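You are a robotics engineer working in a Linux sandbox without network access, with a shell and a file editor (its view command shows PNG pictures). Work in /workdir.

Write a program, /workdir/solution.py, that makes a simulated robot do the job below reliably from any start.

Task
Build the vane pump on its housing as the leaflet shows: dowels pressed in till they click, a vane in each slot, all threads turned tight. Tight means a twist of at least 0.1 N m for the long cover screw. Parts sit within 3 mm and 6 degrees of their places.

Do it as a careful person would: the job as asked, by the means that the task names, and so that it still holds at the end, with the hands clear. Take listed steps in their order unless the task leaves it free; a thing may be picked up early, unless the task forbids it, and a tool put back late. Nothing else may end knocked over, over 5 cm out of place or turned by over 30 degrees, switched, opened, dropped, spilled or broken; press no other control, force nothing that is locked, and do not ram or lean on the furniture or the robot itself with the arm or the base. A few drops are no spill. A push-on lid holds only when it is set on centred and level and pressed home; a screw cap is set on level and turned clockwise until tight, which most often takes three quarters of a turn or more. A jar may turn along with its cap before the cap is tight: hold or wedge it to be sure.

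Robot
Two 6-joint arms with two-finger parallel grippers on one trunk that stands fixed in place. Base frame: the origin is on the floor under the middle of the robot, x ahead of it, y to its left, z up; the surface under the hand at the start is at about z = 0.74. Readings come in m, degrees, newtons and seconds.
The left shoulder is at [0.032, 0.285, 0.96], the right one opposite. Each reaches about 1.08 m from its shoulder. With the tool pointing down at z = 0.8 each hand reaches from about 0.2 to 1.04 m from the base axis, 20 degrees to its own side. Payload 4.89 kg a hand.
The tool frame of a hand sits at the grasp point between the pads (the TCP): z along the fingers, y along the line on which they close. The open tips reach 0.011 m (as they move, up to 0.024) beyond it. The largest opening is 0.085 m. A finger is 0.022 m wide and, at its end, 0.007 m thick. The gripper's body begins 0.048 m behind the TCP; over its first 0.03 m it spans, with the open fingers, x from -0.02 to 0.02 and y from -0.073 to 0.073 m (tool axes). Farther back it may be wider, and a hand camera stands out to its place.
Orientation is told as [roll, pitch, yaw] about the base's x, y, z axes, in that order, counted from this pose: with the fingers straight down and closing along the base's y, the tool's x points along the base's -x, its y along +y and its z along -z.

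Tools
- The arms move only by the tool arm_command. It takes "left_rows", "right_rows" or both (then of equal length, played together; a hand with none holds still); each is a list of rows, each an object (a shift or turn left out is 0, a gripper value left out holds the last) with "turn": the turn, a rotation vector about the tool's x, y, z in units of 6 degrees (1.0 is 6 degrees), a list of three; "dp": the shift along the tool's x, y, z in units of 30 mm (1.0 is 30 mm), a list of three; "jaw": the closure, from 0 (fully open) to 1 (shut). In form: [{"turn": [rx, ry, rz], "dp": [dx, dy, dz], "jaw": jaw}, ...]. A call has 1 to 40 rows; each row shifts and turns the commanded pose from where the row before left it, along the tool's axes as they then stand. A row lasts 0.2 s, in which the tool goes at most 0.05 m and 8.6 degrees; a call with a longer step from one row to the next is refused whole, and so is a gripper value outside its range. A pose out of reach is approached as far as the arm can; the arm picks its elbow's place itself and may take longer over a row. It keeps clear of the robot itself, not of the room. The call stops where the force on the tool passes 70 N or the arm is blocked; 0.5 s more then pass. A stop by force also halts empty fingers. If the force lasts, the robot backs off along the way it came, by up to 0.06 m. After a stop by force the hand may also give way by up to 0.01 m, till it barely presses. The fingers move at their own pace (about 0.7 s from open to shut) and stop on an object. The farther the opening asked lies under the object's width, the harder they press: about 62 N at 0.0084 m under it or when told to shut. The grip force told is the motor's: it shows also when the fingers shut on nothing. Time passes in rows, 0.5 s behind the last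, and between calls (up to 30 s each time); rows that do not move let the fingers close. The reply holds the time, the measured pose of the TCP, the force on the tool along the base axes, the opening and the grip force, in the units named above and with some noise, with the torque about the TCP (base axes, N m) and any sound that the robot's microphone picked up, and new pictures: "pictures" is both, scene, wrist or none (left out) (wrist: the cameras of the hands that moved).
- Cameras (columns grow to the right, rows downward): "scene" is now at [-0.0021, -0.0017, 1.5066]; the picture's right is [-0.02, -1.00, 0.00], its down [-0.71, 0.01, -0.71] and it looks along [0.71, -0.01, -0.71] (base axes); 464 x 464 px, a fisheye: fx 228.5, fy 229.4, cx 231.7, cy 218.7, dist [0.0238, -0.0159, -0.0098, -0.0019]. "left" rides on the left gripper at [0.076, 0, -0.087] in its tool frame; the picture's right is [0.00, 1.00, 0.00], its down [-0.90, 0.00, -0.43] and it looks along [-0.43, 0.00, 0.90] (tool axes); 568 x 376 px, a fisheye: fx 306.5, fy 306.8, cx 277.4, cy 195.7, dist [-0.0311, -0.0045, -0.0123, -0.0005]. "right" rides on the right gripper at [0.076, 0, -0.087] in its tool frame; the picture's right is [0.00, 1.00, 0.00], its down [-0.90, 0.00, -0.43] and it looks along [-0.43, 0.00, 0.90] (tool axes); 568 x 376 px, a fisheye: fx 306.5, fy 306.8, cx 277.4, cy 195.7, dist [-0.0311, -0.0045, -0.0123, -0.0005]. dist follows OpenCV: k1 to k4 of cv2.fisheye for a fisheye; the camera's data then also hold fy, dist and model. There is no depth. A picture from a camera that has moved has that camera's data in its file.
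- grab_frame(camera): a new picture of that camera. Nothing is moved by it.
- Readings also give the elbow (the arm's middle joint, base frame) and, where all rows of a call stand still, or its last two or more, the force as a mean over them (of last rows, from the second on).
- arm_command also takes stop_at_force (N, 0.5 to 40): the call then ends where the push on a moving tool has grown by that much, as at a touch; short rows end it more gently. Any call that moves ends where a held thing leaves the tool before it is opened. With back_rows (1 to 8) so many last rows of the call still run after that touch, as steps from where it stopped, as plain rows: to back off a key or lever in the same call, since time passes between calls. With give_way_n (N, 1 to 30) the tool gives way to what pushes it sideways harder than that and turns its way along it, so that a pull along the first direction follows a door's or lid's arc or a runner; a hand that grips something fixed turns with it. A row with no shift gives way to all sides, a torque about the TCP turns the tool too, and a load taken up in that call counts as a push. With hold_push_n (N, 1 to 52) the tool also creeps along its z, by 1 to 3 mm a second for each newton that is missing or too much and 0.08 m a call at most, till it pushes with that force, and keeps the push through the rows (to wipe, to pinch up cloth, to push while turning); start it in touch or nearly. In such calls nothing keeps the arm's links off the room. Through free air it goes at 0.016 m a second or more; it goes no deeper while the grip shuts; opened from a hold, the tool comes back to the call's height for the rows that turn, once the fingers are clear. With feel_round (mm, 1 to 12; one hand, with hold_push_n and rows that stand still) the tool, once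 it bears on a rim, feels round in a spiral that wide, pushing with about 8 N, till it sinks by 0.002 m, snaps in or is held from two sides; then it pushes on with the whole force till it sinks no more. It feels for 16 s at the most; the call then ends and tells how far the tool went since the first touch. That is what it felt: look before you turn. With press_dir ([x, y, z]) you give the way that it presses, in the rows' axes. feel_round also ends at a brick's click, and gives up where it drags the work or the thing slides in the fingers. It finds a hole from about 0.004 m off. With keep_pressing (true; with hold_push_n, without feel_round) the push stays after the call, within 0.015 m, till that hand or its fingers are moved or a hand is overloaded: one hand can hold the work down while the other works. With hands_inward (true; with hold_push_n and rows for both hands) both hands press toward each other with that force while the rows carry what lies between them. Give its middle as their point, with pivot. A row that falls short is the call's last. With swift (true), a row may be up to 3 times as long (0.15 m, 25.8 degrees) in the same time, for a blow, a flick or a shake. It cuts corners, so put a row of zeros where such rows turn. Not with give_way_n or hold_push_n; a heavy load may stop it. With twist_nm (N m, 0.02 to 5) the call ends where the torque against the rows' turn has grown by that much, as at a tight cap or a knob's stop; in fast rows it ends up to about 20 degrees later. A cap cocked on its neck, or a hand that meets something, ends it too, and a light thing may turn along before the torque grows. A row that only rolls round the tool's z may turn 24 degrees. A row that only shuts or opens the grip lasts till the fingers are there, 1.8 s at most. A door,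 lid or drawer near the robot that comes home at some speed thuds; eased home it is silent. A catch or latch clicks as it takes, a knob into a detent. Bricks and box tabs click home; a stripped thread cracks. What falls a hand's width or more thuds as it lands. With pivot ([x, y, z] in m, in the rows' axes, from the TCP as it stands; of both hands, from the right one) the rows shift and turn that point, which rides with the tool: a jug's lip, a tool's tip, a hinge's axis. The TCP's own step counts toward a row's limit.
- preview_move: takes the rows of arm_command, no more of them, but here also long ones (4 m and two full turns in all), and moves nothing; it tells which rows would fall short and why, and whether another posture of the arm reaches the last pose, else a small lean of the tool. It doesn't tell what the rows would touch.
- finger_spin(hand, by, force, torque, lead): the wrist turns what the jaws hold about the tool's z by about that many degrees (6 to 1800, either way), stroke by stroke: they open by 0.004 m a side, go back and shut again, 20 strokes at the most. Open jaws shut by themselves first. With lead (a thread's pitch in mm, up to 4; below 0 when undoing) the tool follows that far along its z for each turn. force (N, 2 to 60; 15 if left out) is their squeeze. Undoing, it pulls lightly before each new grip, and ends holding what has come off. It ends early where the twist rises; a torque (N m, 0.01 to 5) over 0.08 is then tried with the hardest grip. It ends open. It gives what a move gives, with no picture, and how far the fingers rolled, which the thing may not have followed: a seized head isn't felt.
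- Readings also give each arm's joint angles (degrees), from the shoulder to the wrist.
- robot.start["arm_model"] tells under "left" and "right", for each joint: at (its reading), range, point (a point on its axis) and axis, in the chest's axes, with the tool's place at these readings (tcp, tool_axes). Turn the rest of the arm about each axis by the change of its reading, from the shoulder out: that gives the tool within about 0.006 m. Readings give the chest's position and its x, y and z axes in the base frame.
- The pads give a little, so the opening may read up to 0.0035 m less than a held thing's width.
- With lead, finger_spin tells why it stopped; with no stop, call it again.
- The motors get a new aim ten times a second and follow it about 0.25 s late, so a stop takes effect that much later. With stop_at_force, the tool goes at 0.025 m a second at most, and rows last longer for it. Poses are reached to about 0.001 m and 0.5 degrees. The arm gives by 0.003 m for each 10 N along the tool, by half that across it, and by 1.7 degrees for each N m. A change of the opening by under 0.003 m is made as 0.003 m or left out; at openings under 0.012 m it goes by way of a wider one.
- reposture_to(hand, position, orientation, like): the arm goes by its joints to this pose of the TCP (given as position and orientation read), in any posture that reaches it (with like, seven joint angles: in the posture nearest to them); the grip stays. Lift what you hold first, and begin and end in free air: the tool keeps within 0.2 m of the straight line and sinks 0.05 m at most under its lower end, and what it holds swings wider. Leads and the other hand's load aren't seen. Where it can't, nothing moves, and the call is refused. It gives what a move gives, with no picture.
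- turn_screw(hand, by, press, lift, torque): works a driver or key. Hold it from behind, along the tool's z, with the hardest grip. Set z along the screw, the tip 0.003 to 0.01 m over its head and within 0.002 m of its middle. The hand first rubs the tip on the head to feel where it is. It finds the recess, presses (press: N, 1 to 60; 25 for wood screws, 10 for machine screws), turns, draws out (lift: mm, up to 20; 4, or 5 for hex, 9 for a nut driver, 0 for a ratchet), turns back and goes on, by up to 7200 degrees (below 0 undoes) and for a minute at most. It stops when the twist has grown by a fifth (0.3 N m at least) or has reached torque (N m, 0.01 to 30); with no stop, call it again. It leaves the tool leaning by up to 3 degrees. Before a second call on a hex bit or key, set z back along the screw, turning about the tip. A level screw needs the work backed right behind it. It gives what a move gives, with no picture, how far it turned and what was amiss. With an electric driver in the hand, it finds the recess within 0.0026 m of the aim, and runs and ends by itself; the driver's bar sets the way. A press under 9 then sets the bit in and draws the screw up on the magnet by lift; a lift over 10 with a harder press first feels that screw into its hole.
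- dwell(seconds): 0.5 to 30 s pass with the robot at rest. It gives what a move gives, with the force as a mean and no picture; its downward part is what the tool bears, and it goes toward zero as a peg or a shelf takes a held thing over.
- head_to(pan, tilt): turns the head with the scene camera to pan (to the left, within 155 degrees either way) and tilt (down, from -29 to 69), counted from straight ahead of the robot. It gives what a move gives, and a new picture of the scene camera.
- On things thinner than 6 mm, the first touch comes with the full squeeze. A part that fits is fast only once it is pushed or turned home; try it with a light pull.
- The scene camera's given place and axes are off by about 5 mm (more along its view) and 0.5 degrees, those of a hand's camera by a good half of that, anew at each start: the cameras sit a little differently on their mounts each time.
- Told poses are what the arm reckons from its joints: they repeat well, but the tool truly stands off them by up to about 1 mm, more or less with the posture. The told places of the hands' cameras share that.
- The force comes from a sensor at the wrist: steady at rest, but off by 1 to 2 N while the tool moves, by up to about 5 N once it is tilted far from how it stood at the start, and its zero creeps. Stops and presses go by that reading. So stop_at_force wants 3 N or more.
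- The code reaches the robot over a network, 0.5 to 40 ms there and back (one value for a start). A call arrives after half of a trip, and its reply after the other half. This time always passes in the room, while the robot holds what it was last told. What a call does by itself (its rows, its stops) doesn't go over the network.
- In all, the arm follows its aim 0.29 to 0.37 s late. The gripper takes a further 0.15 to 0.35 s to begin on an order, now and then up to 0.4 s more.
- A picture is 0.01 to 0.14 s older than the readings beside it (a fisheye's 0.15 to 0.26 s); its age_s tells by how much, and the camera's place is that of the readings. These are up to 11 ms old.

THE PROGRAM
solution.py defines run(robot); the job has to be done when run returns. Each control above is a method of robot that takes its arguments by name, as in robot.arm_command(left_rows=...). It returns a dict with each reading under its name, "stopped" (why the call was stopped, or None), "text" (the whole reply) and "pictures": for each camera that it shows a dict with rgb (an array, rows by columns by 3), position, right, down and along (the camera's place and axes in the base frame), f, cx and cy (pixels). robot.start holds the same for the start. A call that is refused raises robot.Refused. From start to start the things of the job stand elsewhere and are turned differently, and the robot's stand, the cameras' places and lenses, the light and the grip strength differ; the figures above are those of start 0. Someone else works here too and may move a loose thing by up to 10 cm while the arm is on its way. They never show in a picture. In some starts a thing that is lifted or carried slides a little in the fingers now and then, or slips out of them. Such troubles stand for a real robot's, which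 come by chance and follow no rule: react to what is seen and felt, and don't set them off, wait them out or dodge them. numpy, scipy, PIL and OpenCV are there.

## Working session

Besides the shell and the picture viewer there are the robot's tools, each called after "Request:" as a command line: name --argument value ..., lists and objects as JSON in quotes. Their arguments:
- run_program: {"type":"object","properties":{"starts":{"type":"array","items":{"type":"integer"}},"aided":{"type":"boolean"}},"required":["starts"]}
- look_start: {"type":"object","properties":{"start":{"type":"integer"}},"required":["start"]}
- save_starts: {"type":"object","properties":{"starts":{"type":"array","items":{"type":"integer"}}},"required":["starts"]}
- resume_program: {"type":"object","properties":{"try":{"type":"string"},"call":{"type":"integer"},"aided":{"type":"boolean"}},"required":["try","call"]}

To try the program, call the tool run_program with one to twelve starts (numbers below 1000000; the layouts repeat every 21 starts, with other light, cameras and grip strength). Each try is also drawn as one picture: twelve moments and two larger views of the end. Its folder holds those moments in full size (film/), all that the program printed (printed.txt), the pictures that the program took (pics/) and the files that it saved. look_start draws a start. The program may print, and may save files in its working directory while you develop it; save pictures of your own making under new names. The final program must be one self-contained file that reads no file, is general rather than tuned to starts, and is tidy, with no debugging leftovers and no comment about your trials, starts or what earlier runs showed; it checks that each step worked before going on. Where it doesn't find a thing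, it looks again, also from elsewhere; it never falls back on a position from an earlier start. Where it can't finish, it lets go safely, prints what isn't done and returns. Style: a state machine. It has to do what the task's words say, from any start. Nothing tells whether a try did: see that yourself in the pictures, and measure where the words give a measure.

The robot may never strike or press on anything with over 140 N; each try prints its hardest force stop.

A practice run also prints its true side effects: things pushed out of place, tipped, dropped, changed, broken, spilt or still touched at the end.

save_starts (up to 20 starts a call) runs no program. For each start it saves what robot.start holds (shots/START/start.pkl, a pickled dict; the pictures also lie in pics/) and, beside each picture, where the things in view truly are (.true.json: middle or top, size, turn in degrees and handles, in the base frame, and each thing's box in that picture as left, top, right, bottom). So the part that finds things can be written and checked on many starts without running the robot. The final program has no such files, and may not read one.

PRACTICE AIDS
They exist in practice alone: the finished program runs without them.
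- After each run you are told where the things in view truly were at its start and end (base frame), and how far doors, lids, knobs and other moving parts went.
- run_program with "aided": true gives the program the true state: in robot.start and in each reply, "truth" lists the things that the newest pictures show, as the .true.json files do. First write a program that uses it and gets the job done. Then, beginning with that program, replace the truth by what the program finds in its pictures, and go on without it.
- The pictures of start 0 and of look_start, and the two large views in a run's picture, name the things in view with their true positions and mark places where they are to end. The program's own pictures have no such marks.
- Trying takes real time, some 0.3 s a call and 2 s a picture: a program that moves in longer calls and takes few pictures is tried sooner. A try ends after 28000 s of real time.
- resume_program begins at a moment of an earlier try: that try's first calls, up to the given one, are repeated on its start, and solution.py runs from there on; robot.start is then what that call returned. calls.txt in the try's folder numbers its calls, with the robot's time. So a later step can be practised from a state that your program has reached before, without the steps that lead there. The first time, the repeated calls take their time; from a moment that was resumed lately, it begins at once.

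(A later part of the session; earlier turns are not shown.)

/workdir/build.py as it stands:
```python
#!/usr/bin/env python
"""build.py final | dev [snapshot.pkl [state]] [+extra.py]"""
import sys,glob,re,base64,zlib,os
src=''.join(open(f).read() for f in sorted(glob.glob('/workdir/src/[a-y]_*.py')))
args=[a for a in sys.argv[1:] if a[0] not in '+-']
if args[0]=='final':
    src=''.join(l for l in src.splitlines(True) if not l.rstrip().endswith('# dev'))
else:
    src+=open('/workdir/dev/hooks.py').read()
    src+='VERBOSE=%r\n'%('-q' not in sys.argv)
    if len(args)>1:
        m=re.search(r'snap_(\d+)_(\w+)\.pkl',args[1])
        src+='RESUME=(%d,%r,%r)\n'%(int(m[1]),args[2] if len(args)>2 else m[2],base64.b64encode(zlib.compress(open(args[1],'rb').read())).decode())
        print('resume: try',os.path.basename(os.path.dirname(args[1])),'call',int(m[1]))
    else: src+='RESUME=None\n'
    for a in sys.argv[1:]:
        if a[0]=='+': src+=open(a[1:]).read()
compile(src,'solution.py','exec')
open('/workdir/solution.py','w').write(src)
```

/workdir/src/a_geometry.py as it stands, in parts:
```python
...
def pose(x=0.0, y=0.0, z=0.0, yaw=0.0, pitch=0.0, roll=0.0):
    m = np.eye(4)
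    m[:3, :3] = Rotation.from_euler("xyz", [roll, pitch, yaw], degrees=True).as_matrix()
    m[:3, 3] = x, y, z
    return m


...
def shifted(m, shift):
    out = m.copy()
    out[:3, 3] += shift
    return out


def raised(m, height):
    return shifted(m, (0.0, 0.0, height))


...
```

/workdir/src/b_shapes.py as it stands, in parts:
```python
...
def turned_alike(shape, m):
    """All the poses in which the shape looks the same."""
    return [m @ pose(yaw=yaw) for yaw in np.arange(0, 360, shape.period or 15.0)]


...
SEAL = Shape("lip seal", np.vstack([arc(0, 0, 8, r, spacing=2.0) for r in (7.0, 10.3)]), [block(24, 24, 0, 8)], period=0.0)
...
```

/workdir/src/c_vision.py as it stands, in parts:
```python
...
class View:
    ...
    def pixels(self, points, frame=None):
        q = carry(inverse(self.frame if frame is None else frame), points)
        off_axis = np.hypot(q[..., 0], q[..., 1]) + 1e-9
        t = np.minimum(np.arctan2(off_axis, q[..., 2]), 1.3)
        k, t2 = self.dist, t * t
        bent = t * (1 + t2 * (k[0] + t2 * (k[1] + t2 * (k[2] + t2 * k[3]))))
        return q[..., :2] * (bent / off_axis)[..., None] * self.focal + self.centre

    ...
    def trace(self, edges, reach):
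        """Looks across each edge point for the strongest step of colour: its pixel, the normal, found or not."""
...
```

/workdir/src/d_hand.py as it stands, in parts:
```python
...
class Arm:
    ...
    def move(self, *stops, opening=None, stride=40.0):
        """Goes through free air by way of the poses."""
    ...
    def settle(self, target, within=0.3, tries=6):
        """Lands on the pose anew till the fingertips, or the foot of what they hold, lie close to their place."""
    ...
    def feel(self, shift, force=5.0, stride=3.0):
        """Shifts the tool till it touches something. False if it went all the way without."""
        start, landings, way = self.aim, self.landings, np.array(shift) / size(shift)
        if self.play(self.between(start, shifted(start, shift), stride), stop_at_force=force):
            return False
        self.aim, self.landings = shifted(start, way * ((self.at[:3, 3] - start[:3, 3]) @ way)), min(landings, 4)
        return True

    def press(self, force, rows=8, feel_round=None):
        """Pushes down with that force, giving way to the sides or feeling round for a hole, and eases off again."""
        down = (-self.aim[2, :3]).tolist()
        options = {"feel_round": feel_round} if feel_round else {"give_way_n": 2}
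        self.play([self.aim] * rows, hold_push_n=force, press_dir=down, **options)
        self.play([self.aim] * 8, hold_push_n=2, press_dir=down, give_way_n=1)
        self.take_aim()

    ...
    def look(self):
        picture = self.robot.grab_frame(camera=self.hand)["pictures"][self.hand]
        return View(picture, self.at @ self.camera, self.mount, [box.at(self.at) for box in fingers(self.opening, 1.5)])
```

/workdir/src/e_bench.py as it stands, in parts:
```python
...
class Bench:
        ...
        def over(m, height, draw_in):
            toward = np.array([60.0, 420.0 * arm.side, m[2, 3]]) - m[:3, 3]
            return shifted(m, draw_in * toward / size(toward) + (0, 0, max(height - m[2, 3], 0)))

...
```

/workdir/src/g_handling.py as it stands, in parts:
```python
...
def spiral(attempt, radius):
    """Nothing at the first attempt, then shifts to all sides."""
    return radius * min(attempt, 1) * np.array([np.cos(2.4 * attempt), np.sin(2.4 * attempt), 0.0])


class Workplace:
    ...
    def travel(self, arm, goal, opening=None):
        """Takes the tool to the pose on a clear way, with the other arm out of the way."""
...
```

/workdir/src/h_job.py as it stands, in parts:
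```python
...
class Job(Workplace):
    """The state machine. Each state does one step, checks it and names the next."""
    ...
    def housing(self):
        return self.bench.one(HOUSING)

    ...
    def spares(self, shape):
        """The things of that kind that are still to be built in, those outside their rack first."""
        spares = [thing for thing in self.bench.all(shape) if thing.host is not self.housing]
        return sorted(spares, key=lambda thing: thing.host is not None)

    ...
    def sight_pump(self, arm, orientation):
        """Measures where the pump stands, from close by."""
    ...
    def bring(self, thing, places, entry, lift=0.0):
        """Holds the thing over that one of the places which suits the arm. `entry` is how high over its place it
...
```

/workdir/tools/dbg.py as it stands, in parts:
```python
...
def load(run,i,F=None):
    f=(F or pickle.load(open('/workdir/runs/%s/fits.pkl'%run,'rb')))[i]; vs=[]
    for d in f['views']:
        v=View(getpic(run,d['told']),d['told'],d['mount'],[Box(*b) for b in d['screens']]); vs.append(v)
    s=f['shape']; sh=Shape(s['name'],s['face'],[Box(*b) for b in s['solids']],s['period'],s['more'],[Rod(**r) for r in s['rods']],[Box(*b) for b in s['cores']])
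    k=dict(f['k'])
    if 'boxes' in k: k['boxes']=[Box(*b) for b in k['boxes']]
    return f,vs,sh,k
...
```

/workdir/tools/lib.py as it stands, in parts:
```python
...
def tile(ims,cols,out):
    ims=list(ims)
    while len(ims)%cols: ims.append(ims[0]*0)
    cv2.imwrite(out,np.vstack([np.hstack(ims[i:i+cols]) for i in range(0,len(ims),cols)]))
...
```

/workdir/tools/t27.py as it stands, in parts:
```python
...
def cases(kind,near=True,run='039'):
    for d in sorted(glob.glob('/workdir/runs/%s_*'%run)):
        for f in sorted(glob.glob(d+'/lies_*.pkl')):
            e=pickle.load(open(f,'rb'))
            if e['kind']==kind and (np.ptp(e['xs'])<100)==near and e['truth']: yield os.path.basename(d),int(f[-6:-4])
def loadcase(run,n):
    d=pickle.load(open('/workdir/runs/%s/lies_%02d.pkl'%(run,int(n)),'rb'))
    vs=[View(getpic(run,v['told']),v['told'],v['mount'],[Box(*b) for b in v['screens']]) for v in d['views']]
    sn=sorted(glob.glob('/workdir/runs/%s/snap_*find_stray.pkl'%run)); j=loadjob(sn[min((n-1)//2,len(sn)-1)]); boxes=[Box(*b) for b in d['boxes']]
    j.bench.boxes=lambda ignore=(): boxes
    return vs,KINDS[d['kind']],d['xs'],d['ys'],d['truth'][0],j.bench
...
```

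```bash
cd /workdir; grep -n -E "seal|!!" runs/041_start16/log.txt | cut -c1-230 | sed -n 4,64p; grep -i "seal" runs/041_start16/printed.txt | cut -c1-200; ls runs/041_start16 | grep -v -E "snap|lies" 
```

```text
54:  88 #33  == set_seal  t=175 cpu=35
56:  91 #34     locate lip seal (856.0 -48.9 740.0 y-0.0 l0.0) moved [-0.15 -1.12 -0.  ] sup 1.00 seen 1.00
57:  93 #35     locate lip seal (856.1 -48.5 740.0 y-0.0 l0.0) moved [ 0.18  0.34 -0.  ] sup 1.00 seen 1.00
59:  95 #35     gripped lip seal opening 23.6 39.1 N off [-0.53 -0.    0.5  -0.    0.   -0.  ] F [0.4 0.1 0.3]
60:  96 #35  -- DROP lip seal row 6 of 8
61:  97 #35  !! set_seal: the lip seal has left the fingers
66: 110 #55     FOUND toppled lip seal 90.0 [735.   78.1 752. ] yaw -176 host None truth [([735, 78, 752], 93.0, 90)]
70: 114 #55     gripped toppled lip seal opening 23.6 40.9 N off [ 0.09  0.   -0.09  0.    0.1  -0.  ] F [ 0.  -0.9  0.9]
75: 132 #69     FOUND toppled lip seal 90.0 [760.2 173.7 751.9] yaw 179 host None truth [([760, 173, 752], -91.0, 90)]
79: 136 #69     gripped toppled lip seal opening 23.6 38.0 N off [ 0.45  0.    0.56 -0.   -0.2  -0.  ] F [-0.6  2.5  1.9]
81: 140 #69     ?? HELD lip seal off(tool) [-0.  -0.5 -0. ] tilt 180 dyaw -0
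82: 142 #69  == set_seal  t=304 cpu=52
84: 144 #69     ?? MOVED lip seal by [1. 0. 0.] at [0.761, 0.2, 0.744] yaw 53.0 tilt 180
85: 144 #70     locate lip seal (762.6 200.2 740.0 y-120.0 l0.0) moved [-1.48  2.1   0.  ] sup 0.53 seen 1.00
86: 146 #71     locate lip seal (762.5 199.6 740.0 y-120.0 l0.0) moved [ 0.58  0.29 -0.  ] sup 0.51 seen 1.00
88: 149 #71     gripped lip seal opening 23.6 40.8 N off [-0.38  0.   -0.3   0.   -0.1  -0.  ] F [-0.8  0.7  1.2]
89: 152 #71     ?? HELD lip seal off(tool) [ 1.4 -0.9 -0.7] tilt 179 dyaw 0
91: 152 #79     in hand lip seal -0.4 0.98 of [0.48 0.38 0.   0.33 0.23 0.47 0.43]
92: 154 #79     ?? HELD lip seal off(tool) [ 1.6 -0.6 -0.6] tilt 179 dyaw 0
93: 154 #86     in hand lip seal -0.4 1.00 of [0.49 0.33 0.37 0.44 0.28 0.47 0.42]
96: 158 #86     ?? HELD lip seal off(tool) [ 1.6 -0.5 -0. ] tilt 179 dyaw -0
97: 160 #86  == press_seal  t=330 cpu=52
98: 162 #86     ?? MOVED lip seal by [-2. -0.  8.] at [0.689, 0.041, 0.778] yaw 39.0 tilt 178
100: 162 #89     seal [0.44 0.56 7.5  0.   0.   0.  ] 0.45 0.53
102: 163 #107 -- SLIDE lip seal 3.0
104: 166 #107    gripped lip seal opening 23.6 40.6 N off [-0.23  0.    0.5   0.    0.1  -0.  ] F [-1.2  0.   0.4]
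106: 170 #107    ?? HELD lip seal off(tool) [ 0.2 -0.4  2.1] tilt 178 dyaw 0
107: 172 #107 == set_seal  t=356 cpu=53
109: 174 #107    ?? MOVED lip seal by [0. 0. 0.] at [0.72, 0.2, 0.744] yaw 138.0 tilt 180
110: 174 #108    locate lip seal (719.5 200.0 740.0 y-0.0 l0.0) moved [-0.51  0.    0.  ] sup 0.43 seen 1.00
111: 174 #108 !! set_seal: the lip seal is not where it was
116: 201 #109    lip seal: 0.77 of [0.77 0.28 0.27]
126: 201 #117    lip seal (720.1 202.5 740.0 y0.0 l0.0)
135: 201 #117 == set_seal  t=391 cpu=76
137: 203 #118    locate lip seal (721.7 200.4 740.0 y0.0 l0.0) moved [ 1.55 -2.04 -0.  ] sup 0.47 seen 1.00
138: 203 #118 !! set_seal: the lip seal is not where it was
143: 215 #132    FOUND toppled lip seal 180.0 [719.9 200.5 744. ] yaw 0 host None truth [([720, 200, 744], 138.0, 180)]
147: 219 #132    gripped toppled lip seal opening 23.9 40.7 N off [ 0.14  0.   -0.61  0.   -0.2  -0.  ] F [ 0.8 -1.9  1. ]
152: 237 #146    FOUND toppled lip seal 90.0 [720.2 200.1 752.1] yaw 91 host None truth [([720, 200, 752], 1.0, 90)]
156: 241 #146    gripped toppled lip seal opening 23.6 37.2 N off [ 0.23  0.   -1.23 -0.    0.   -0.  ] F [0.6 0.3 0.8]
158: 245 #146    ?? HELD lip seal off(tool) [-0.1 -0.1  0.6] tilt 179 dyaw 0
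159: 247 #146 == set_seal  t=530 cpu=92
161: 249 #147    locate lip seal (719.9 200.4 740.0 y-120.0 l0.0) moved [-0.27 -0.26  0.  ] sup 0.42 seen 1.00
162: 249 #147 !! set_seal: the lip seal is not where it was
167: 276 #148    lip seal: 0.77 of [0.77 0.29 0.27]
177: 276 #156    lip seal (720.4 202.6 740.0 y-0.0 l0.0)
186: 276 #156 == set_seal  t=568 cpu=117
188: 278 #157    locate lip seal (721.4 199.4 740.0 y-120.0 l0.0) moved [ 2.32  2.44 -0.  ] sup 0.51 seen 1.00
189: 280 #158    locate lip seal (721.3 199.6 740.0 y-120.0 l0.0) moved [-0.08 -0.14  0.  ] sup 0.51 seen 1.00
191: 285 #158    gripped lip seal opening 23.9 39.6 N off [ 0.31  0.   -0.1   0.    0.2  -0.  ] F [-0.7  0.2  0.9]
192: 288 #158    ?? HELD lip seal off(tool) [ 1.4 -0.1 -0.2] tilt 180 dyaw -0
194: 288 #166    in hand lip seal 10.1 1.00 of [0.45 0.4  0.38 0.4  0.23 0.49 0.25]
195: 290 #166    ?? HELD lip seal off(tool) [ 1.5 -0.9  0. ] tilt 180 dyaw -0
196: 290 #173    in hand lip seal -0.6 1.00 of [0.49 0.4  0.32 0.45 0.21 0.49 0.36]
199: 298 #173    ?? HELD lip seal off(tool) [ 1.3 -0.6  0. ] tilt 180 dyaw -0
200: 300 #173 == press_seal  t=628 cpu=117
201: 302 #173    ?? MOVED lip seal by [-1. -1.  5.] at [0.69, 0.04, 0.775] yaw 142.0 tilt 161
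203: 302 #176    seal [ 1.5   0.05  7.5  -0.    0.   -0.  ] 0.51 0.51
212: 316 #176    ?? MOVED lip seal by [-1. -0.  0.] at [0.69, 0.041, 0.77] yaw 142.0 tilt 179
277: 408 #230 !! set_ring: the cam ring is not where it was
335: 499 #278 !! set_vane: the vane has left the fingers
set_seal: the lip seal has left the fingers
set_seal: the lip seal is not where it was
set_seal: the lip seal is not where it was
set_seal: the lip seal is not where it was
calls.txt
film
film.png
fits.pkl
log.txt
pics
printed.txt
solution.py
```

```bash
cd /workdir; cat tools/lies.py tools/t27.py tools/t28.py; grep -n "lies" runs/041_start16/log.txt | cut -c1-200 | head; cat src/c_vision.py
```

```text
"""lies.py run:n ... : reruns likely_lies, overlays the best"""
from dbg import *
KINDS={s.name:s for s in (ROTOR,SEAL,DOWEL,VANE,SCREW,PLATE,RING,COVER,DRIVER)}
def loadlies(run,n):
    run=os.path.basename(glob.glob('/workdir/runs/%s*'%run)[0])
    d=pickle.load(open('/workdir/runs/%s/lies_%02d.pkl'%(run,int(n)),'rb'))
    vs=[View(getpic(run,v['told']),v['told'],v['mount'],[Box(*b) for b in v['screens']]) for v in d['views']]
    j=loadjob([f for f in sorted(glob.glob('/workdir/runs/%s/snap_*find_stray.pkl'%run)) if (kk:=[t for t in loadjob(f).bench.things if t.strayed]) and kk[0].shape.upright.name==d['kind']][0])
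    return vs,KINDS[d['kind']],d['xs'],d['ys'],[Box(*b) for b in d['boxes']],d['truth'],j.bench
def draw(v,sh,m,W=250,label=''):
    E=edges_at(m,sh.seen_from(carry(inverse(m),v.frame[:3,3]))); E=E[v.sees(E[:,:3],[c.at(m) for c in sh.cores])]
    q=v.pixels(E[:,:3]); c=v.pixels(carry(m,(0,0,sh.height/2)))
    S=float(np.clip(W/1.5/max(np.ptp(q,axis=0).max(),10),1,7)) if len(q) else 3
    M=np.array([[S,0,W/2-S*c[0]],[0,S,W/2-S*c[1]]]); im=cv2.warpAffine((255*(v.rgb.clip(0,255)/255)**0.75).astype(np.uint8)[:,:,::-1],M,(W,W),flags=cv2.INTER_CUBIC)
    if len(q):
        uv,n,f=v.trace(E,2.5); ok=f&(np.abs(((uv-q)*n).sum(1))<1.6)
        for p,o in zip(q,ok): cv2.circle(im,tuple(np.round((M[:,:2]@p+M[:,2])*16).astype(int)),14,(0,255,0) if o else (0,0,255),-1,cv2.LINE_AA,4)
    cv2.putText(im,label,(3,12),0,.4,(0,255,255)); return im
if __name__=='__main__':
    ims=[]
    for a in sys.argv[1:]:
        vs,kind,xs,ys,boxes,truth,bench=loadlies(*a.split(':')); t=time.time()
        bench.boxes=lambda: boxes
        if 200<np.ptp(xs)<300: xs,ys=xs+np.array([-90,90]),ys+np.array([-90,90])
        r=likely_lies(vs,kind,xs,ys,bench)
        print(a,'%.1fs'%(time.time()-t),"; ".join(f"{s.tilt:.0f}/{s.height:.0f} ({m.pose[0,3]:.0f} {m.pose[1,3]:.0f} {m.pose[2,3]:.0f} y{yaw_of(m.pose):.0f}) {m.support:.2f}/{m.score:.2f}" for m,s in r[:4]),[t for t in truth if t[2]>3])
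        if r: ims+=[draw(v,r[0][1],r[0][0].pose,label=a) for v in vs[:3]]
    tile(ims,min(6,len(ims)),'/workdir/view/a.png')
from lies import *
import re
def cases(kind,near=True,run='039'):
    for d in sorted(glob.glob('/workdir/runs/%s_*'%run)):
        for f in sorted(glob.glob(d+'/lies_*.pkl')):
            e=pickle.load(open(f,'rb'))
            if e['kind']==kind and (np.ptp(e['xs'])<100)==near and e['truth']: yield os.path.basename(d),int(f[-6:-4])
def loadcase(run,n):
    d=pickle.load(open('/workdir/runs/%s/lies_%02d.pkl'%(run,int(n)),'rb'))
    vs=[View(getpic(run,v['told']),v['told'],v['mount'],[Box(*b) for b in v['screens']]) for v in d['views']]
    sn=sorted(glob.glob('/workdir/runs/%s/snap_*find_stray.pkl'%run)); j=loadjob(sn[min((n-1)//2,len(sn)-1)]); boxes=[Box(*b) for b in d['boxes']]
    j.bench.boxes=lambda ignore=(): boxes
    return vs,KINDS[d['kind']],d['xs'],d['ys'],d['truth'][0],j.bench
def ortho(v,c,yaw,z,S=5,L=32,Wd=12):
    a,b=np.meshgrid(np.arange(-L,L,1/S),np.arange(-Wd,Wd,1/S))
    g=carry(pose(c[0],c[1],z,yaw),np.stack([a,b,0*a],-1))
    return v.colours(v.pixels(g)).clip(0,255).astype(np.uint8)[...,::-1].copy()
if __name__=='__main__':
    ims=[]
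    for kind in sys.argv[1:]:
      for run,n in list(cases(kind))[::2]:
        vs,k,xs,ys,t,b=loadcase(run,n)
        row=[ortho(v,t[0],t[1]+90,t[0][2]+1) for v in vs]; row+=[row[0]*0]*(3-len(row)) if row else []
        ims+=row
    tile(ims,3,'/workdir/view/a.png')
from t27 import *
from multiprocessing import Pool
def one(a):
    run,n=a; vs,k,xs,ys,t,b=loadcase(run,n)
    if not vs: return f'{run[4:]}:{n} no views'
    t0=time.time(); r=likely_lies(vs,k,xs,ys,b)
    def c(m,s): return carry(m.pose@s.lie,(0,0,k.height/2))
    out=[]
    for m,s in r:
        d=c(m,s)-t[0]
        if all(size(c(m,s)-o[0])>3 or o[2] is not s or abs(wrapped(yaw_of(m.pose)-o[3],s.period or 1))>20 for o in out): out.append((c(m,s),'%s%s%.0f d%.1f y%.0f %.2f'%('*' if size(d)<3 else '','^' if m.pose[2,3]>741 else '',s.tilt+s.height/1e3,size(d),wrapped(yaw_of(m.pose)-t[1],90),m.support),s,yaw_of(m.pose)))
    return f'{run[9:]:>2}:{n:<2} z{t[0][2]} t{t[2]:<3} v{len(vs)} '+' | '.join(o[1] for o in out[:3])
if __name__=='__main__':
    near=sys.argv[1]=='near'
    for kind in sys.argv[2:]:
        print(kind)
        with Pool(2) as p: print('\n'.join(p.map(one,list(cases(kind,near)))))
64: 104 #51        lies 1: 90 (735 78 740 y-176) 0.72; 90 (735 78 740 y4) 0.72; 90 (735 83 740 y7) 0.56 truth [([735, 78, 752], 93.0, 90)]
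65: 110 #55        lies 2: 90 (735 78 740 y-176) 0.88; 90 (735 78 740 y4) 0.88; 90 (735 82 740 y-174) 0.60 truth [([735, 78, 752], 93.0, 90)]
73: 126 #67        lies 3: 90 (760 174 740 y179) 0.94; 90 (760 174 740 y-1) 0.91; 180 (692 47 774 y0) 0.61 truth [([760, 173, 752], -91.0, 90)]
74: 132 #69        lies 4: 90 (760 174 740 y179) 0.89; 90 (760 174 740 y-1) 0.88; 180 (768 177 740 y0) 0.25 truth [([760, 173, 752], -91.0, 90)]
141: 209 #130       lies 5: 180 (720 201 740 y-0) 0.99; 180 (690 48 774 y0) 0.67; 90 (719 201 740 y178) 0.55 truth [([720, 200, 744], 138.0, 180)]
142: 215 #132       lies 6: 180 (720 200 740 y0) 0.93; 0 (719 200 740 y-0) 0.47; 0 (715 203 740 y-0) 0.26 truth [([720, 200, 744], 138.0, 180)]
150: 231 #144       lies 7: 90 (720 200 740 y-89) 0.93; 90 (720 200 740 y91) 0.92; 180 (690 48 774 y0) 0.64 truth [([720, 200, 752], 1.0, 90)]
151: 237 #146       lies 8: 90 (720 200 740 y91) 0.82; 90 (720 200 740 y-89) 0.81; 90 (720 208 740 y91) 0.31 truth [([720, 200, 752], 1.0, 90)]
338: 505 #295       lies 9: 0 (839 -181 744 y-180) 0.75; 0 (839 -181 751 y0) 0.73; 90 (686 -23 773 y128) 0.60 truth []
339: 511 #298       lies 10: 0 (840 -181 744 y-179) 0.65; 90 (844 -181 751 y-0) 0.45; 0 (840 -181 751 y1) 0.45 truth []


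# ------------------------------------------------------------------------------------------------------ vision

def told_place(picture):
    u, _, vt = np.linalg.svd(np.array([picture["right"], picture["down"], picture["along"]], float).T)
    m = pose(*1000 * np.asarray(picture["position"]))
    m[:3, :3] = u @ vt
    return m


class View:
    """One picture of a hand camera. `mount` corrects the camera's told place; `screens` are boxes in its way."""

    def __init__(self, picture, told, mount, screens):
        self.rgb = picture["rgb"].astype(np.float32)
        self.told = told
        self.focal = np.array([picture["f"], picture["fy"]])
        self.centre = np.array([picture["cx"], picture["cy"]])
        self.dist = picture["dist"]
        self.mount = mount
        self.screens = screens

    @property
    def frame(self):
        return nudged(self.told, self.mount)

    def screened(self, boxes):
        view = copy.copy(self)
        view.screens = self.screens + boxes
        return view

    def unshaded(self):
        """The view with hues alone, in which neither shadows nor highlights make edges."""
        view = copy.copy(self)
        view.rgb = 700 * self.rgb / (self.rgb.sum(-1, keepdims=True) + 20)
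        return view

    def pixels(self, points, frame=None):
        q = carry(inverse(self.frame if frame is None else frame), points)
        off_axis = np.hypot(q[..., 0], q[..., 1]) + 1e-9
        t = np.minimum(np.arctan2(off_axis, q[..., 2]), 1.3)
        k, t2 = self.dist, t * t
        bent = t * (1 + t2 * (k[0] + t2 * (k[1] + t2 * (k[2] + t2 * k[3]))))
        return q[..., :2] * (bent / off_axis)[..., None] * self.focal + self.centre

    def sees(self, points, boxes=(), border=6):
        uv = self.pixels(points)
        height, width = self.rgb.shape[:2]
        seen = (uv > border).all(-1) & (uv[..., 0] < width - border) & (uv[..., 1] < height - border)
        seen &= np.linalg.norm((uv - self.centre) / self.focal, axis=-1) < 0.93
        eye = self.frame[:3, 3]
        for box in itertools.chain(self.screens, boxes):
            seen &= ~box.hides(eye, points)
        return seen

    def colours(self, uv):
        table = uv.astype(np.float32).reshape(len(uv), -1, 2)
        colours = cv2.remap(self.rgb, table, None, cv2.INTER_CUBIC, borderMode=cv2.BORDER_REPLICATE)
        return colours.reshape(*uv.shape[:-1], 3).clip(0)

    def plan(self, grid):
        """The picture laid onto a grid of points, and which of them it shows."""
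        coarse = self.sees(grid[::3, ::3]).astype(np.uint8)
        seen = cv2.resize(cv2.erode(coarse, np.ones((3, 3))), grid.shape[1::-1], interpolation=cv2.INTER_NEAREST)
        return self.colours(self.pixels(grid)), seen > 0

    def trace(self, edges, reach):
        """Looks across each edge point for the strongest step of colour: its pixel, the normal, found or not."""
        uv = self.pixels(edges[:, :3])
        along = self.pixels(edges[:, :3] + 0.1 * edges[:, 3:]) - uv
        along /= np.linalg.norm(along, axis=1, keepdims=True) + 1e-9
        normal = np.stack([-along[:, 1], along[:, 0]], 1)
        offsets = np.arange(-reach - 1, reach + 1.01, 0.25)
        across = uv[:, None] + offsets[:, None] * normal[:, None]
        profile = sum(self.colours(across + side * along[:, None]) for side in (-0.7, 0.0, 0.7)) / 3
        step = np.linalg.norm(profile[:, 6:] - profile[:, :-6], axis=2)
        offsets = offsets[3:-3]
        best = np.argmax(step[:, 1:-1] * (1 - 0.3 * (offsets[1:-1] / reach) ** 2), 1) + 1
        before, peak, after = (step[np.arange(len(best)), best + i] for i in (-1, 0, 1))
        found = (peak >= 0.98 * np.maximum(before, after)) & (peak > 18) & (best > 1) & (best < len(offsets) - 2)
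        fine = np.clip(0.5 * (before - after) / np.minimum(before - 2 * peak + after, -1e-6), -1, 1)
        return uv + (offsets[best] + 0.25 * fine)[:, None] * normal, normal, found


@dataclass
class Match:
    pose: np.ndarray
    support: float  # the share of the edge points in view that the pictures confirm
    seen: float  # the share of the edge points that the best picture has in view


ON_TABLE = (30.0, 30.0, 0.3, 0.05, 0.05, 30.0)  # how far a fit may move a thing along and about its axes
MOUNT_PLAY = np.array([3.0, 3.0, 4.0, 0.4, 0.4, 0.4])


def fit(views, shape, guess, play=ON_TABLE, reaches=(5, 3, 2, 1.5), boxes=(), pivot=np.eye(4), calibrate=False):
    """Moves the shape about `pivot` till its edges lie on the pictures'; with `calibrate`, the camera's mount too."""
    mount = views[0].mount
    spread = np.concatenate([play, MOUNT_PLAY] if calibrate else [play])
    unknown = np.concatenate([np.zeros(6), mount])[:len(spread)]
    start, back = guess @ pivot, inverse(pivot)

    def misses(x, traces):
        m = nudged(start, x[:6]) @ back
        return np.concatenate([
            ((view.pixels(carry(m, points), nudged(view.told, x[6:]) if calibrate else None) - uv) * normal).sum(1)
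            for view, points, uv, normal in traces])

    def traced(reach):
        m = nudged(start, unknown[:6]) @ back
        cores = [core.at(m) for core in shape.cores] + list(boxes)
        traces, counts, shares = [], [], [0.0]
        for view in views:
            own = shape.seen_from(carry(inverse(m), view.frame[:3, 3]))
            edges = edges_at(m, own)
            seen = view.sees(edges[:, :3], cores)
            if seen.sum() >= 6:
                uv, normal, found = view.trace(edges[seen], reach)
                traces.append((view, own[seen][found, :3], uv[found], normal[found]))
                counts.append(seen.sum())
                shares.append(seen.mean())
        return traces if sum(len(uv) for _, _, uv, _ in traces) >= 6 else None, sum(counts), max(shares)

    for reach in reaches:
        traces, _, seen = traced(reach)
        if not traces:
            return Match(guess, 0.0, seen)
        miss = misses(unknown, traces)
        slopes = np.stack([(misses(unknown + 0.01 * e, traces) - miss) / 0.01 for e in np.eye(len(spread))], 1)
        change = np.zeros(len(spread))
        for _ in range(6):
            weight = 1 / (1 + ((miss + slopes @ change) / (0.3 * reach)) ** 2) ** 2
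            normal_matrix = slopes.T @ (slopes * weight[:, None]) + np.diag(spread ** -2.0)
            change = -np.linalg.solve(normal_matrix, slopes.T @ (weight * miss) + unknown / spread ** 2)
        unknown = unknown + change
        if calibrate:
            mount[:] = unknown[6:]
    traces, count, seen = traced(2.5)
    m = nudged(start, unknown[:6]) @ back
    if not shape.period:
        m = m @ pose(yaw=-step_between(guess, m)[5])
    return Match(m, (np.abs(misses(unknown, traces)) < 1.6).sum() / count if traces else 0.0, seen)


def plan_grid(xs, ys, z, cell):
    x, y = np.meshgrid(np.arange(*xs, cell), np.arange(*ys, cell), indexing="ij")
    return np.stack([x, y, np.full_like(x, z)], -1)


def edge_field(views, grid):
    """Per grid point, the direction of the edge that the views agree on, as a complex number of twice its angle."""
    total, weights = 0.0, 1e-9
    for view in views:
        image, seen = view.plan(grid)
        gx, gy = (cv2.Scharr(image, cv2.CV_32F, *order) / 32 for order in ((0, 1), (1, 0)))
        doubled = (gx * gx - gy * gy).sum(-1) + 2j * (gx * gy).sum(-1)
        offset = view.frame[:3, 3] - grid
        weight = seen * (100 * offset[..., 2] / (offset ** 2).sum(-1)) ** 2
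        total = total + weight * doubled / (np.abs(doubled) + 200)
        weights = weights + weight
    return (total / weights).astype(np.complex64)


def search(views, shape, xs, ys, base=TABLE, cell=1.5, count=4, possible=None):
    """The likeliest poses of a level shape whose middle lies in the given ranges, each with its score."""
    pad = shape.radius + 5
    level, planes = shape.edges[shape.edges[:, 5] == 0], []
    for z in np.unique(level[:, 2]):
        grid = plan_grid((xs[0] - pad, xs[1] + pad), (ys[0] - pad, ys[1] + pad), base + z, cell)
        padded = [fft.next_fast_len(n) for n in grid.shape[:2]]
        blur = np.exp(-2 * (0.6 * np.pi) ** 2 * np.add.outer(*(fft.fftfreq(n) ** 2 for n in padded)), dtype=np.float32)
        planes.append((level[level[:, 2] == z], blur * fft.fft2(edge_field(views, grid), padded)))
    turns = max(int(np.radians(shape.period) * shape.radius / (2 * cell)), 1)
    best, best_yaw = np.full(padded, -1.0), np.zeros(padded)
    for yaw in np.arange(turns) * shape.period / turns:
        product = 0
        for edges, spectrum in planes:
            edges = edges_at(pose(yaw=yaw), edges)
            stencil = np.zeros(padded, np.complex64)
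            np.add.at(stencil, tuple(np.round(edges[:, :2].T / cell).astype(int)), -(edges[:, 3] + 1j * edges[:, 4]) ** 2)
            product = product + spectrum * fft.fft2(stencil).conj()
        score = fft.ifft2(product).real / len(level)
        best_yaw[score > best] = yaw
        best = np.maximum(best, score)
    best = best[:grid.shape[0], :grid.shape[1]]
    best[(np.abs(grid[..., :2] - [np.mean(xs), np.mean(ys)]) > [np.ptp(xs) / 2, np.ptp(ys) / 2]).any(-1)] = -1
    if possible:
        best[~possible(grid * (1, 1, 0) + (0, 0, base))] = -1
    guesses = []
    while len(guesses) < count and best.max() > 0.1:
        at = np.unravel_index(best.argmax(), best.shape)
        guesses.append((float(best[at]), pose(*grid[at][:2], base, best_yaw[at])))
        best[np.linalg.norm(grid - grid[at], axis=-1) < 0.6 * shape.radius] = -1
    return guesses


def around(m, within):
    return [m[i, 3] + np.array([-within, within]) for i in (0, 1)]


def search_near(views, shape, guess, within):
    """The likeliest pose that close to the guess, turned as little as its symmetry allows."""
    cell = max(min(size(view.frame[:3, 3] - guess[:3, 3]) for view in views) / 300, shape.radius / 50)
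    found = search(views, shape, *around(guess, within), guess[2, 3], cell, 1)
    m = found[0][1] if found else guess
    return pose(*m[:3, 3], yaw_of(guess) + (wrapped(yaw_of(m) - yaw_of(guess), shape.period) if shape.period else 0))


def find_mount(views, shape, guess, boxes):
    """Sets the camera's mount so that all views agree on where the standing shape is, and tells where that is."""
    mount, sights = views[0].mount, []
    for view in views:
        match = fit([view], shape, search_near([view], shape, guess, 14.0), play=(5, 5, 6, 1, 1, 3), boxes=boxes)
        points = shape.edges[::6, :3]
        points = points[view.sees(carry(match.pose, points), boxes)]
        if match.support > 0.6:
            sights.append((view, points, view.pixels(carry(match.pose, points))))
    if len(sights) < 4:
        return Match(guess, 0.0, 0.0)

    def misses(x):
        m = nudged(guess, x[:6])
        return np.concatenate([x / np.concatenate([ON_TABLE, MOUNT_PLAY])] + [
            (view.pixels(carry(m, points), nudged(view.told, x[6:])) - uv).ravel() for view, points, uv in sights])

    x = least_squares(misses, np.concatenate([np.zeros(6), mount]), loss="soft_l1").x
    mount[:] = x[6:]
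    return fit(views, shape, pose(*nudged(guess, x[:6])[:2, 3], guess[2, 3], yaw_of(guess) + x[5]),
               play=(5, 5, 0.1, 0.2, 0.2, 5), reaches=(3, 2, 1.5), boxes=boxes, calibrate=True)
```

```bash
cd /workdir/tools; cat > t31.py <<'E'
from t27 import *
ims=[]
L=[('041_start16',n) for n in (2,4,6,8)]+[(r,n) for r,n in cases('lip seal') if pickle.load(open('/workdir/runs/%s/lies_%02d.pkl'%(r,n),'rb'))['truth'][0][2]>60][:4]
for run,n in L:
    vs,k,xs,ys,t,b=loadcase(run,n); print(run,n,t)
    for v in (vs+vs)[:3]:
        c=v.pixels(np.array(t[0],float)); S=3;W=220
        M=np.array([[S,0,W/2-S*c[0]],[0,S,W/2-S*c[1]]]); ims.append(cv2.warpAffine((255*(v.rgb.clip(0,255)/255)**0.75).astype(np.uint8)[:,:,::-1],M,(W,W),flags=cv2.INTER_CUBIC))
tile(ims,6,'/workdir/view/a.png')
E
OMP_NUM_THREADS=1 python t31.py
```

```text
041_start16 2 ([735, 78, 752], 93.0, 90)
041_start16 4 ([760, 173, 752], -91.0, 90)
041_start16 6 ([720, 200, 744], 138.0, 180)
041_start16 8 ([720, 200, 752], 1.0, 90)
039_start6 14 ([807, 48, 752], 53.0, 90)
```

View /workdir/view/a.png

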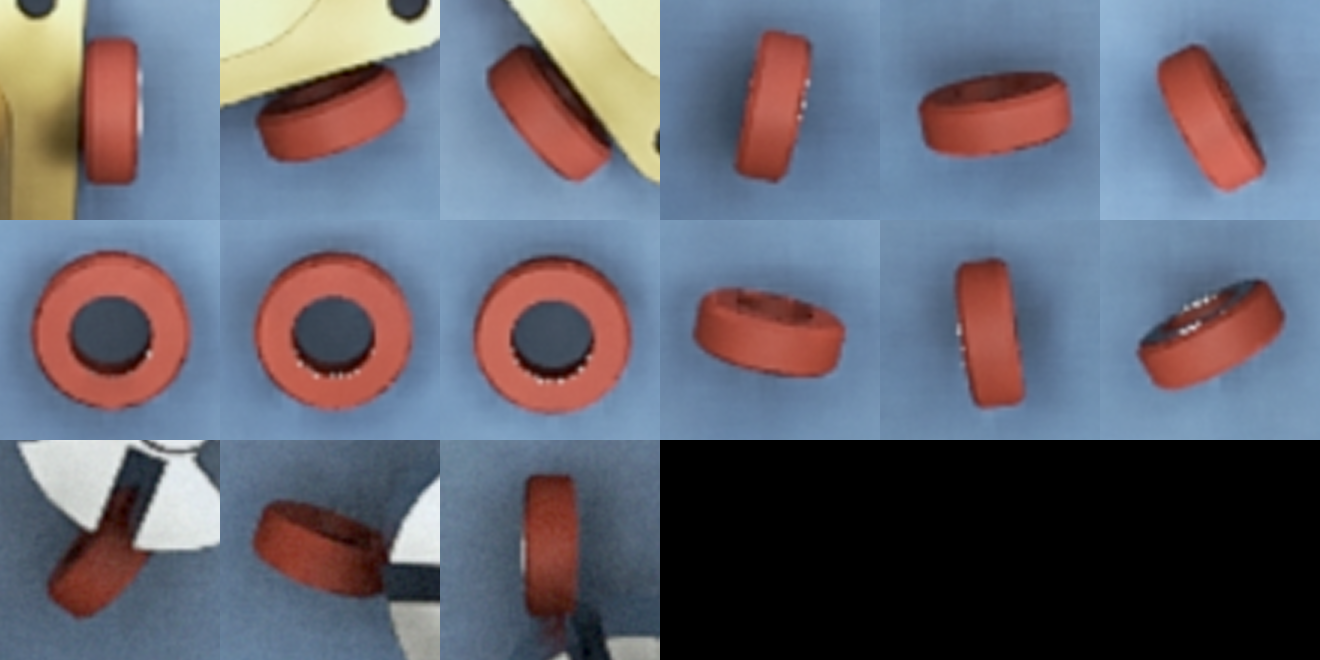

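```bash
cd /workdir; grep -h "locate lip seal" runs/0{31,33,35,36,37,38,39,40,41}_start*/log.txt 2>/dev/null | awk '{print $(NF-2)}' | sort | uniq -c | head -20
cat > dev/x10.py <<'E'
def _exp(self):
    seal = self.spares(SEAL)[0]
    arm, place = self.bring(seal, turned_alike(SEAL, pose(0, 0, 26)), 8.0, lift=6.0)
    n = 0
    for variant in ("round", "way"):
        for r in (0.5, 0.9, 1.3, 1.7, 0.9, 1.3):
            n += 1
            goal = self.housing.pose @ place
            arm.settle(raised(shifted(goal, spiral(n, r)), 11) @ seal.grip)
            arm.feel((0, 0, -5.5), force=3.5, stride=0.7)
            trace(f"-- {variant} {r}"); a = self.over(arm, goal)
            if variant == "round": arm.press(10, feel_round=2)
            else: arm.press(10)
            self.over(arm, goal); self.look(arm)
            arm.move(raised(arm.aim, 12), stride=5.0)
            self.sight_pump(arm, arm.aim)
            self.travel(arm, raised(self.housing.pose @ place, 18) @ seal.grip)
    return "done"
Job.set_seal = _exp
E
ls runs/033_start9/snap_0086*; ./build.py dev runs/033_start9/snap_0086_set_seal.pkl +dev/x10.py
```

```text
      2 0.00
      1 0.42
      1 0.43
      1 0.47
      3 0.51
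      1 0.53
      1 0.58
      2 0.75
      2 0.77
      2 0.85
      1 0.89
      1 0.92
      3 0.94
     10 0.96
      7 0.98
     57 1.00
runs/033_start9/snap_0086_set_seal.pkl
resume: try 033_start9 call 86
```

Request:
resume_program --try "033_start9" --call 86 --aided true

```text
start 9: the program ran to its end; ended at 491 s after 146 calls; force stops 0; side effects: vp seal is still touched; picture: runs/042_start9/film.png
truly, at the start (base frame, m): vane pump housing middle [0.779, -0.058, 0.757], turned -59.0 degrees; lip seal middle [0.773, 0.107, 0.744], turned -157.0 degrees; bronze port plate middle [0.917, 0.007, 0.744], turned 50.0 degrees; cam ring middle [0.833, 0.401, 0.75], turned -144.0 degrees; slotted rotor middle [1.014, 0.345, 0.765], turned -19.0 degrees; carbon vane middle [0.89, -0.18, 0.754], turned 0.0 degrees; carbon vane middle [0.89, -0.22, 0.754], turned 0.0 degrees; carbon vane middle [0.89, -0.26, 0.754], turned 0.0 degrees; carbon vane middle [0.93, -0.18, 0.754], turned 0.0 degrees; carbon vane middle [0.93, -0.22, 0.754], turned 0.0 degrees; carbon vane middle [0.93, -0.26, 0.754], turned 0.0 degrees; vane pump cover middle [0.779, -0.268, 0.752], turned 101.0 degrees; stepped dowel middle [0.92, 0.258, 0.776], turned -90.0 degrees; stepped dowel middle [0.92, 0.224, 0.776], turned -90.0 degrees; long cover screw middle [0.92, -0.33, 0.768], turned -90.0 degrees; long cover screw middle [0.92, -0.37, 0.768], turned -90.0 degrees
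truly, at the end (base frame, m): vane pump housing middle [0.737, -0.048, 0.757], turned -95.0 degrees; lip seal middle [0.737, -0.048, 0.787], turned -160.0 degrees; bronze port plate middle [0.917, 0.007, 0.744], turned 50.0 degrees; cam ring middle [0.833, 0.401, 0.75], turned -144.0 degrees; slotted rotor middle [1.014, 0.345, 0.765], turned -19.0 degrees; carbon vane middle [0.89, -0.18, 0.754], turned 0.0 degrees; carbon vane middle [0.93, -0.18, 0.754], turned 0.0 degrees; vane pump cover middle [0.779, -0.268, 0.752], turned 101.0 degrees; stepped dowel middle [0.92, 0.258, 0.776], turned -90.0 degrees; stepped dowel middle [0.92, 0.224, 0.776], turned -90.0 degrees; electric cross screwdriver middle [0.9, -0.471, 0.899], turned 0.0 degrees; vane pump leaflet middle [1.131, 0.015, 0.873], turned -78.0 degrees
```

```bash
cd /workdir; grep -E "^ *[0-9]+ #[-0-9]+ +(--|over|pump|\[arm|\?\?|!!)" runs/042_start9/log.txt | sed -E 's/^ *[0-9]+ #[-0-9]+ +//; s/F \[.*//; s/None the (left|right) tool//' | cut -c1-110 | paste -sd' ' | sed 's/-- /\n/g' | tr -s ' '
```

```text
pump [-0.3 0.07 -0.01] sup 0.93 seen 0.96 
round 0.5 over [ 0.11 0.09 7.2 0. 0. -0.02] [arm_command] went since the first touch: [-0.0003, -0.0003, -0.0018] over [ 0.3 -0.42 4.91 -1.29 0.24 1.68] pump [-1.18 -0.17 -0.99] sup 0.94 seen 0.96 
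round 0.9 over [ 0.18 -1.12 7.9 -0.22 -0.03 -0.03] [arm_command] went since the first touch: [-0.0003, -0.0005, 0.0] over [-0.07 -1.5 7.9 0.03 0.09 0.17] pump [ 0.15 0.64 -0.9 ] sup 0.92 seen 0.96 
round 1.3 over [ 0.48 0.92 7.9 0.16 0.15 -0.03] [arm_command] went since the first touch: [-0.0011, 0.0021, -0.0032] over [-0.27 2.71 4.8 0.43 -0.27 -0.93] pump [ 2.51 0.74 -1.47] sup 0.95 seen 0.96 
round 1.7 over [-1.74 -0.27 7.9 0.29 0.21 0.04] [arm_command] went since the first touch: [0.0003, -0.0007, -0.0031] over [-0.96 -0.85 4.6 0.03 0.09 -0.66] pump [-0.43 1.46 -0.88] sup 0.93 seen 0.96 
round 0.9 over [ 0.86 -0.64 7.9 0.18 -0.38 0.02] [arm_command] went since the first touch: [0.0024, 0.0019, -0.0031] over [ 2.11 1.5 4.8 0.25 -0.2 0.62] pump [ 1.88 -2.78 -1.54] sup 0.94 seen 0.96 
round 1.3 over [-0.45 1.16 8. 0.28 -0.1 -0.25] [arm_command] went since the first touch: [-0.003, -0.0017, -0.0033] over [-3.01 -1.08 4.8 0.18 -0.39 -0.54] pump [-0.6 3.01 0.49] sup 0.93 seen 0.96 
way 0.5 over [-0.37 -0.4 9.3 0.16 0.15 -0.04] over [-0.57 -0.41 9.4 0.38 0.18 -0.14] pump [ 0.06 0.34 -0.02] sup 0.92 seen 0.96 
way 0.9 over [ 1.16 0.14 9.2 -0.09 0.03 -0.12] over [ 0.87 0.12 9.2 0.15 -0.16 -0.02] pump [-0.27 -0.35 0.05] sup 0.94 seen 0.96 
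way 1.3 over [-1.56 0.37 9.5 0.09 -0.03 -0.06] over [-1.83 0.43 9.4 0.03 0.09 0.24] pump [ 0.33 -0.19 -0.05] sup 0.93 seen 0.96 
way 1.7 over [ 0.96 -1.15 9.1 0. 0. -0.21] over [ 0.89 -1.22 9.1 -0.13 -0.06 -0.21] pump [-0.36 0.4 -0.02] sup 0.92 seen 0.96 
way 0.9 over [0.2 0.67 9.4 0.13 0.06 0.21] over [-0.1 0.65 9.4 0.13 0.06 0.21] pump [ 0.13 -0.1 0.03] sup 0.94 seen 0.96 
way 1.3 over [-1.12 -0.37 9.1 0.13 0.06 -0.33] over [-1.79 -0.73 9.3 0.13 0.06 -0.33] pump [ 0.14 0.3 -0.01] sup 0.92 seen 0.96
```

```bash
cd /workdir; grep -B3 -A2 "locate lip seal.*sup 0.58" runs/0*/log.txt | cut -c1-200; echo; grep -n -E "!!|FOUND|DROP|force|lies [0-9]" runs/041_start19/log.txt | cut -c1-200 | tail -32; cat tools/ed.py
```

```text
runs/031_start7/log.txt-  83 #33  == set_seal  t=174 cpu=38
runs/031_start7/log.txt-  83 #33     plan left take (906.2 72.8 767.9 y-20.0 l6.0) put (738.5 -48.8 799.9 y-19.8 l6.0)
runs/031_start7/log.txt-  85 #34     locate lip seal (909.6 71.2 740.0 y0.0 l0.0) moved [ 0.93 -0.78  0.  ] sup 0.96 seen 1.00
runs/031_start7/log.txt:  87 #35     locate lip seal (910.1 70.7 740.0 y0.0 l0.0) moved [ 0.49 -0.45  0.  ] sup 0.58 seen 1.00
runs/031_start7/log.txt-  88 #35     settle 0 miss 0.59 [-0.42 -0.41 -0.14 -0.02 -0.1  -0.2 ]
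runs/031_start7/log.txt-  90 #35     gripped lip seal opening 23.2 8.2 N off [-0.52 -0.   -0.23 -0.   -0.1  -0.  ] F [-0.2  0.2  0.6]

321: 505 #304    FOUND toppled vane 90.0 [ 854.7 -288.5  753.4] yaw 9 host None truth [([855, -288, 753], 99.0, 90)]
343: 529 #324       [arm_command] stopped in row 1 (right hand): the force on the tool passed its limit at 70 N (the readings are from after the stop); the commanded pose is now the measured one 
345: 531 #324 !! set_vane: the vane is not between the fingers
369: 567 #331 !! set_vane: the vane is not between the fingers
372: 573 #352       lies 13: 0 (880 -270 744 y-179) 0.70; 0 (880 -270 751 y1) 0.67; 90 (666 -203 773 y99) 0.64 truth [([855, -288, 753], 99.0, 90)]
373: 579 #355       lies 14: 0 (880 -270 744 y-178) 0.58; 0 (879 -270 751 y2) 0.54; 90 (883 -270 751 y2) 0.39 truth [([855, -288, 753], 99.0, 90)]
374: 579 #355    FOUND vane 0.0 [ 880.3 -269.7  753.9] yaw -178 host vane rack truth [([881, -270, 754], 1.0, 0)]
414: 641 #405 !! stand_up: no grip gets at the toppled vane
429: 668 #438       lies 15: 90 (855 -287 751 y10) 0.70; 0 (670 -154 802 y86) 0.62; 0 (670 -155 802 y86) 0.61 truth [([855, -288, 753], 99.0, 90)]
430: 674 #440       lies 16: 90 (855 -289 751 y9) 0.64; 0 (848 -290 751 y101) 0.34; 90 (854 -285 751 y9) 0.33 truth [([855, -288, 753], 99.0, 90)]
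431: 674 #440    FOUND toppled vane 90.0 [ 855.  -288.7  753.5] yaw 9 host None truth [([855, -288, 753], 99.0, 90)]
433: 674 #440 !! stand_up: no grip gets at the toppled vane
436: 680 #460       lies 17: 90 (855 -288 751 y9) 0.85; 90 (678 -130 802 y16) 0.73; 90 (678 -130 802 y16) 0.69 truth [([855, -288, 753], 99.0, 90)]
437: 686 #462       lies 18: 90 (855 -289 751 y9) 0.68; 90 (854 -285 751 y9) 0.31; 90 (855 -291 751 y9) 0.28 truth [([855, -288, 753], 99.0, 90)]
438: 686 #462    FOUND toppled vane 90.0 [ 854.6 -288.5  753.6] yaw 9 host None truth [([855, -288, 753], 99.0, 90)]
440: 686 #462 !! stand_up: no grip gets at the toppled vane
455: 713 #497       lies 19: 90 (854 -288 751 y9) 0.74; 0 (656 -147 802 y22) 0.58; 90 (661 -154 802 y-2) 0.57 truth [([855, -288, 753], 99.0, 90)]
456: 719 #499       lies 20: 90 (855 -288 751 y9) 0.75; 90 (854 -285 751 y10) 0.31; 90 (855 -291 751 y9) 0.28 truth [([855, -288, 753], 99.0, 90)]
457: 719 #499    FOUND toppled vane 90.0 [ 854.6 -288.5  753.4] yaw 9 host None truth [([855, -288, 753], 99.0, 90)]
459: 719 #499 !! stand_up: no grip gets at the toppled vane
462: 725 #520       lies 21: 90 (855 -288 751 y10) 0.84; 90 (679 -129 802 y8) 0.71; 90 (677 -200 773 y85) 0.64 truth [([855, -288, 753], 99.0, 90)]
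463: 731 #522       lies 22: 90 (855 -289 751 y9) 0.61; 90 (854 -285 751 y9) 0.34; 90 (855 -291 751 y10) 0.28 truth [([855, -288, 753], 99.0, 90)]
464: 731 #522    FOUND toppled vane 90.0 [ 854.6 -288.7  753.5] yaw 9 host None truth [([855, -288, 753], 99.0, 90)]
466: 731 #522 !! stand_up: no grip gets at the toppled vane
481: 758 #557       lies 23: 90 (854 -287 751 y8) 0.76; 90 (670 -82 773 y93) 0.59; 90 (677 -155 802 y175) 0.55 truth [([855, -288, 753], 99.0, 90)]
482: 764 #559       lies 24: 90 (855 -288 751 y9) 0.74; 90 (854 -285 751 y9) 0.32; 0 (842 -291 751 y99) 0.13 truth [([855, -288, 753], 99.0, 90)]
483: 764 #559    FOUND toppled vane 90.0 [ 854.7 -288.4  753.5] yaw 9 host None truth [([855, -288, 753], 99.0, 90)]
485: 764 #559 !! stand_up: no grip gets at the toppled vane
488: 770 #579       lies 25: 90 (855 -289 751 y10) 0.85; 90 (678 -130 802 y16) 0.66; 90 (678 -200 773 y84) 0.64 truth [([855, -288, 753], 99.0, 90)]
489: 776 #581       lies 26: 90 (855 -288 751 y9) 0.79; 90 (854 -285 751 y9) 0.32; 0 (850 -286 751 y9) 0.30 truth [([855, -288, 753], 99.0, 90)]
490: 776 #581    FOUND toppled vane 90.0 [ 854.7 -288.4  753.5] yaw 9 host None truth [([855, -288, 753], 99.0, 90)]
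492: 776 #581 !! stand_up: no grip gets at the toppled vane
def sub(path, old, new, count=1):
    path='/workdir/src/'+path if not path.startswith('/') else path
    import glob
    path=glob.glob(path+'*')[0] if not path.endswith('.py') else path
    s=open(path).read()
    assert s.count(old)>=1, ('missing',path,old[:70])
    assert count!=1 or s.count(old)==1, ('ambiguous',path,old[:70])
    open(path,'w').write(s.replace(old,new))
def between(path, a, b, new):
    import glob
    path=glob.glob('/workdir/src/'+path+'*')[0]
    s=open(path).read(); i=s.index(a); j=s.index(b,i+1) if b else len(s)
    open(path,'w').write(s[:i]+new+s[j:])
```

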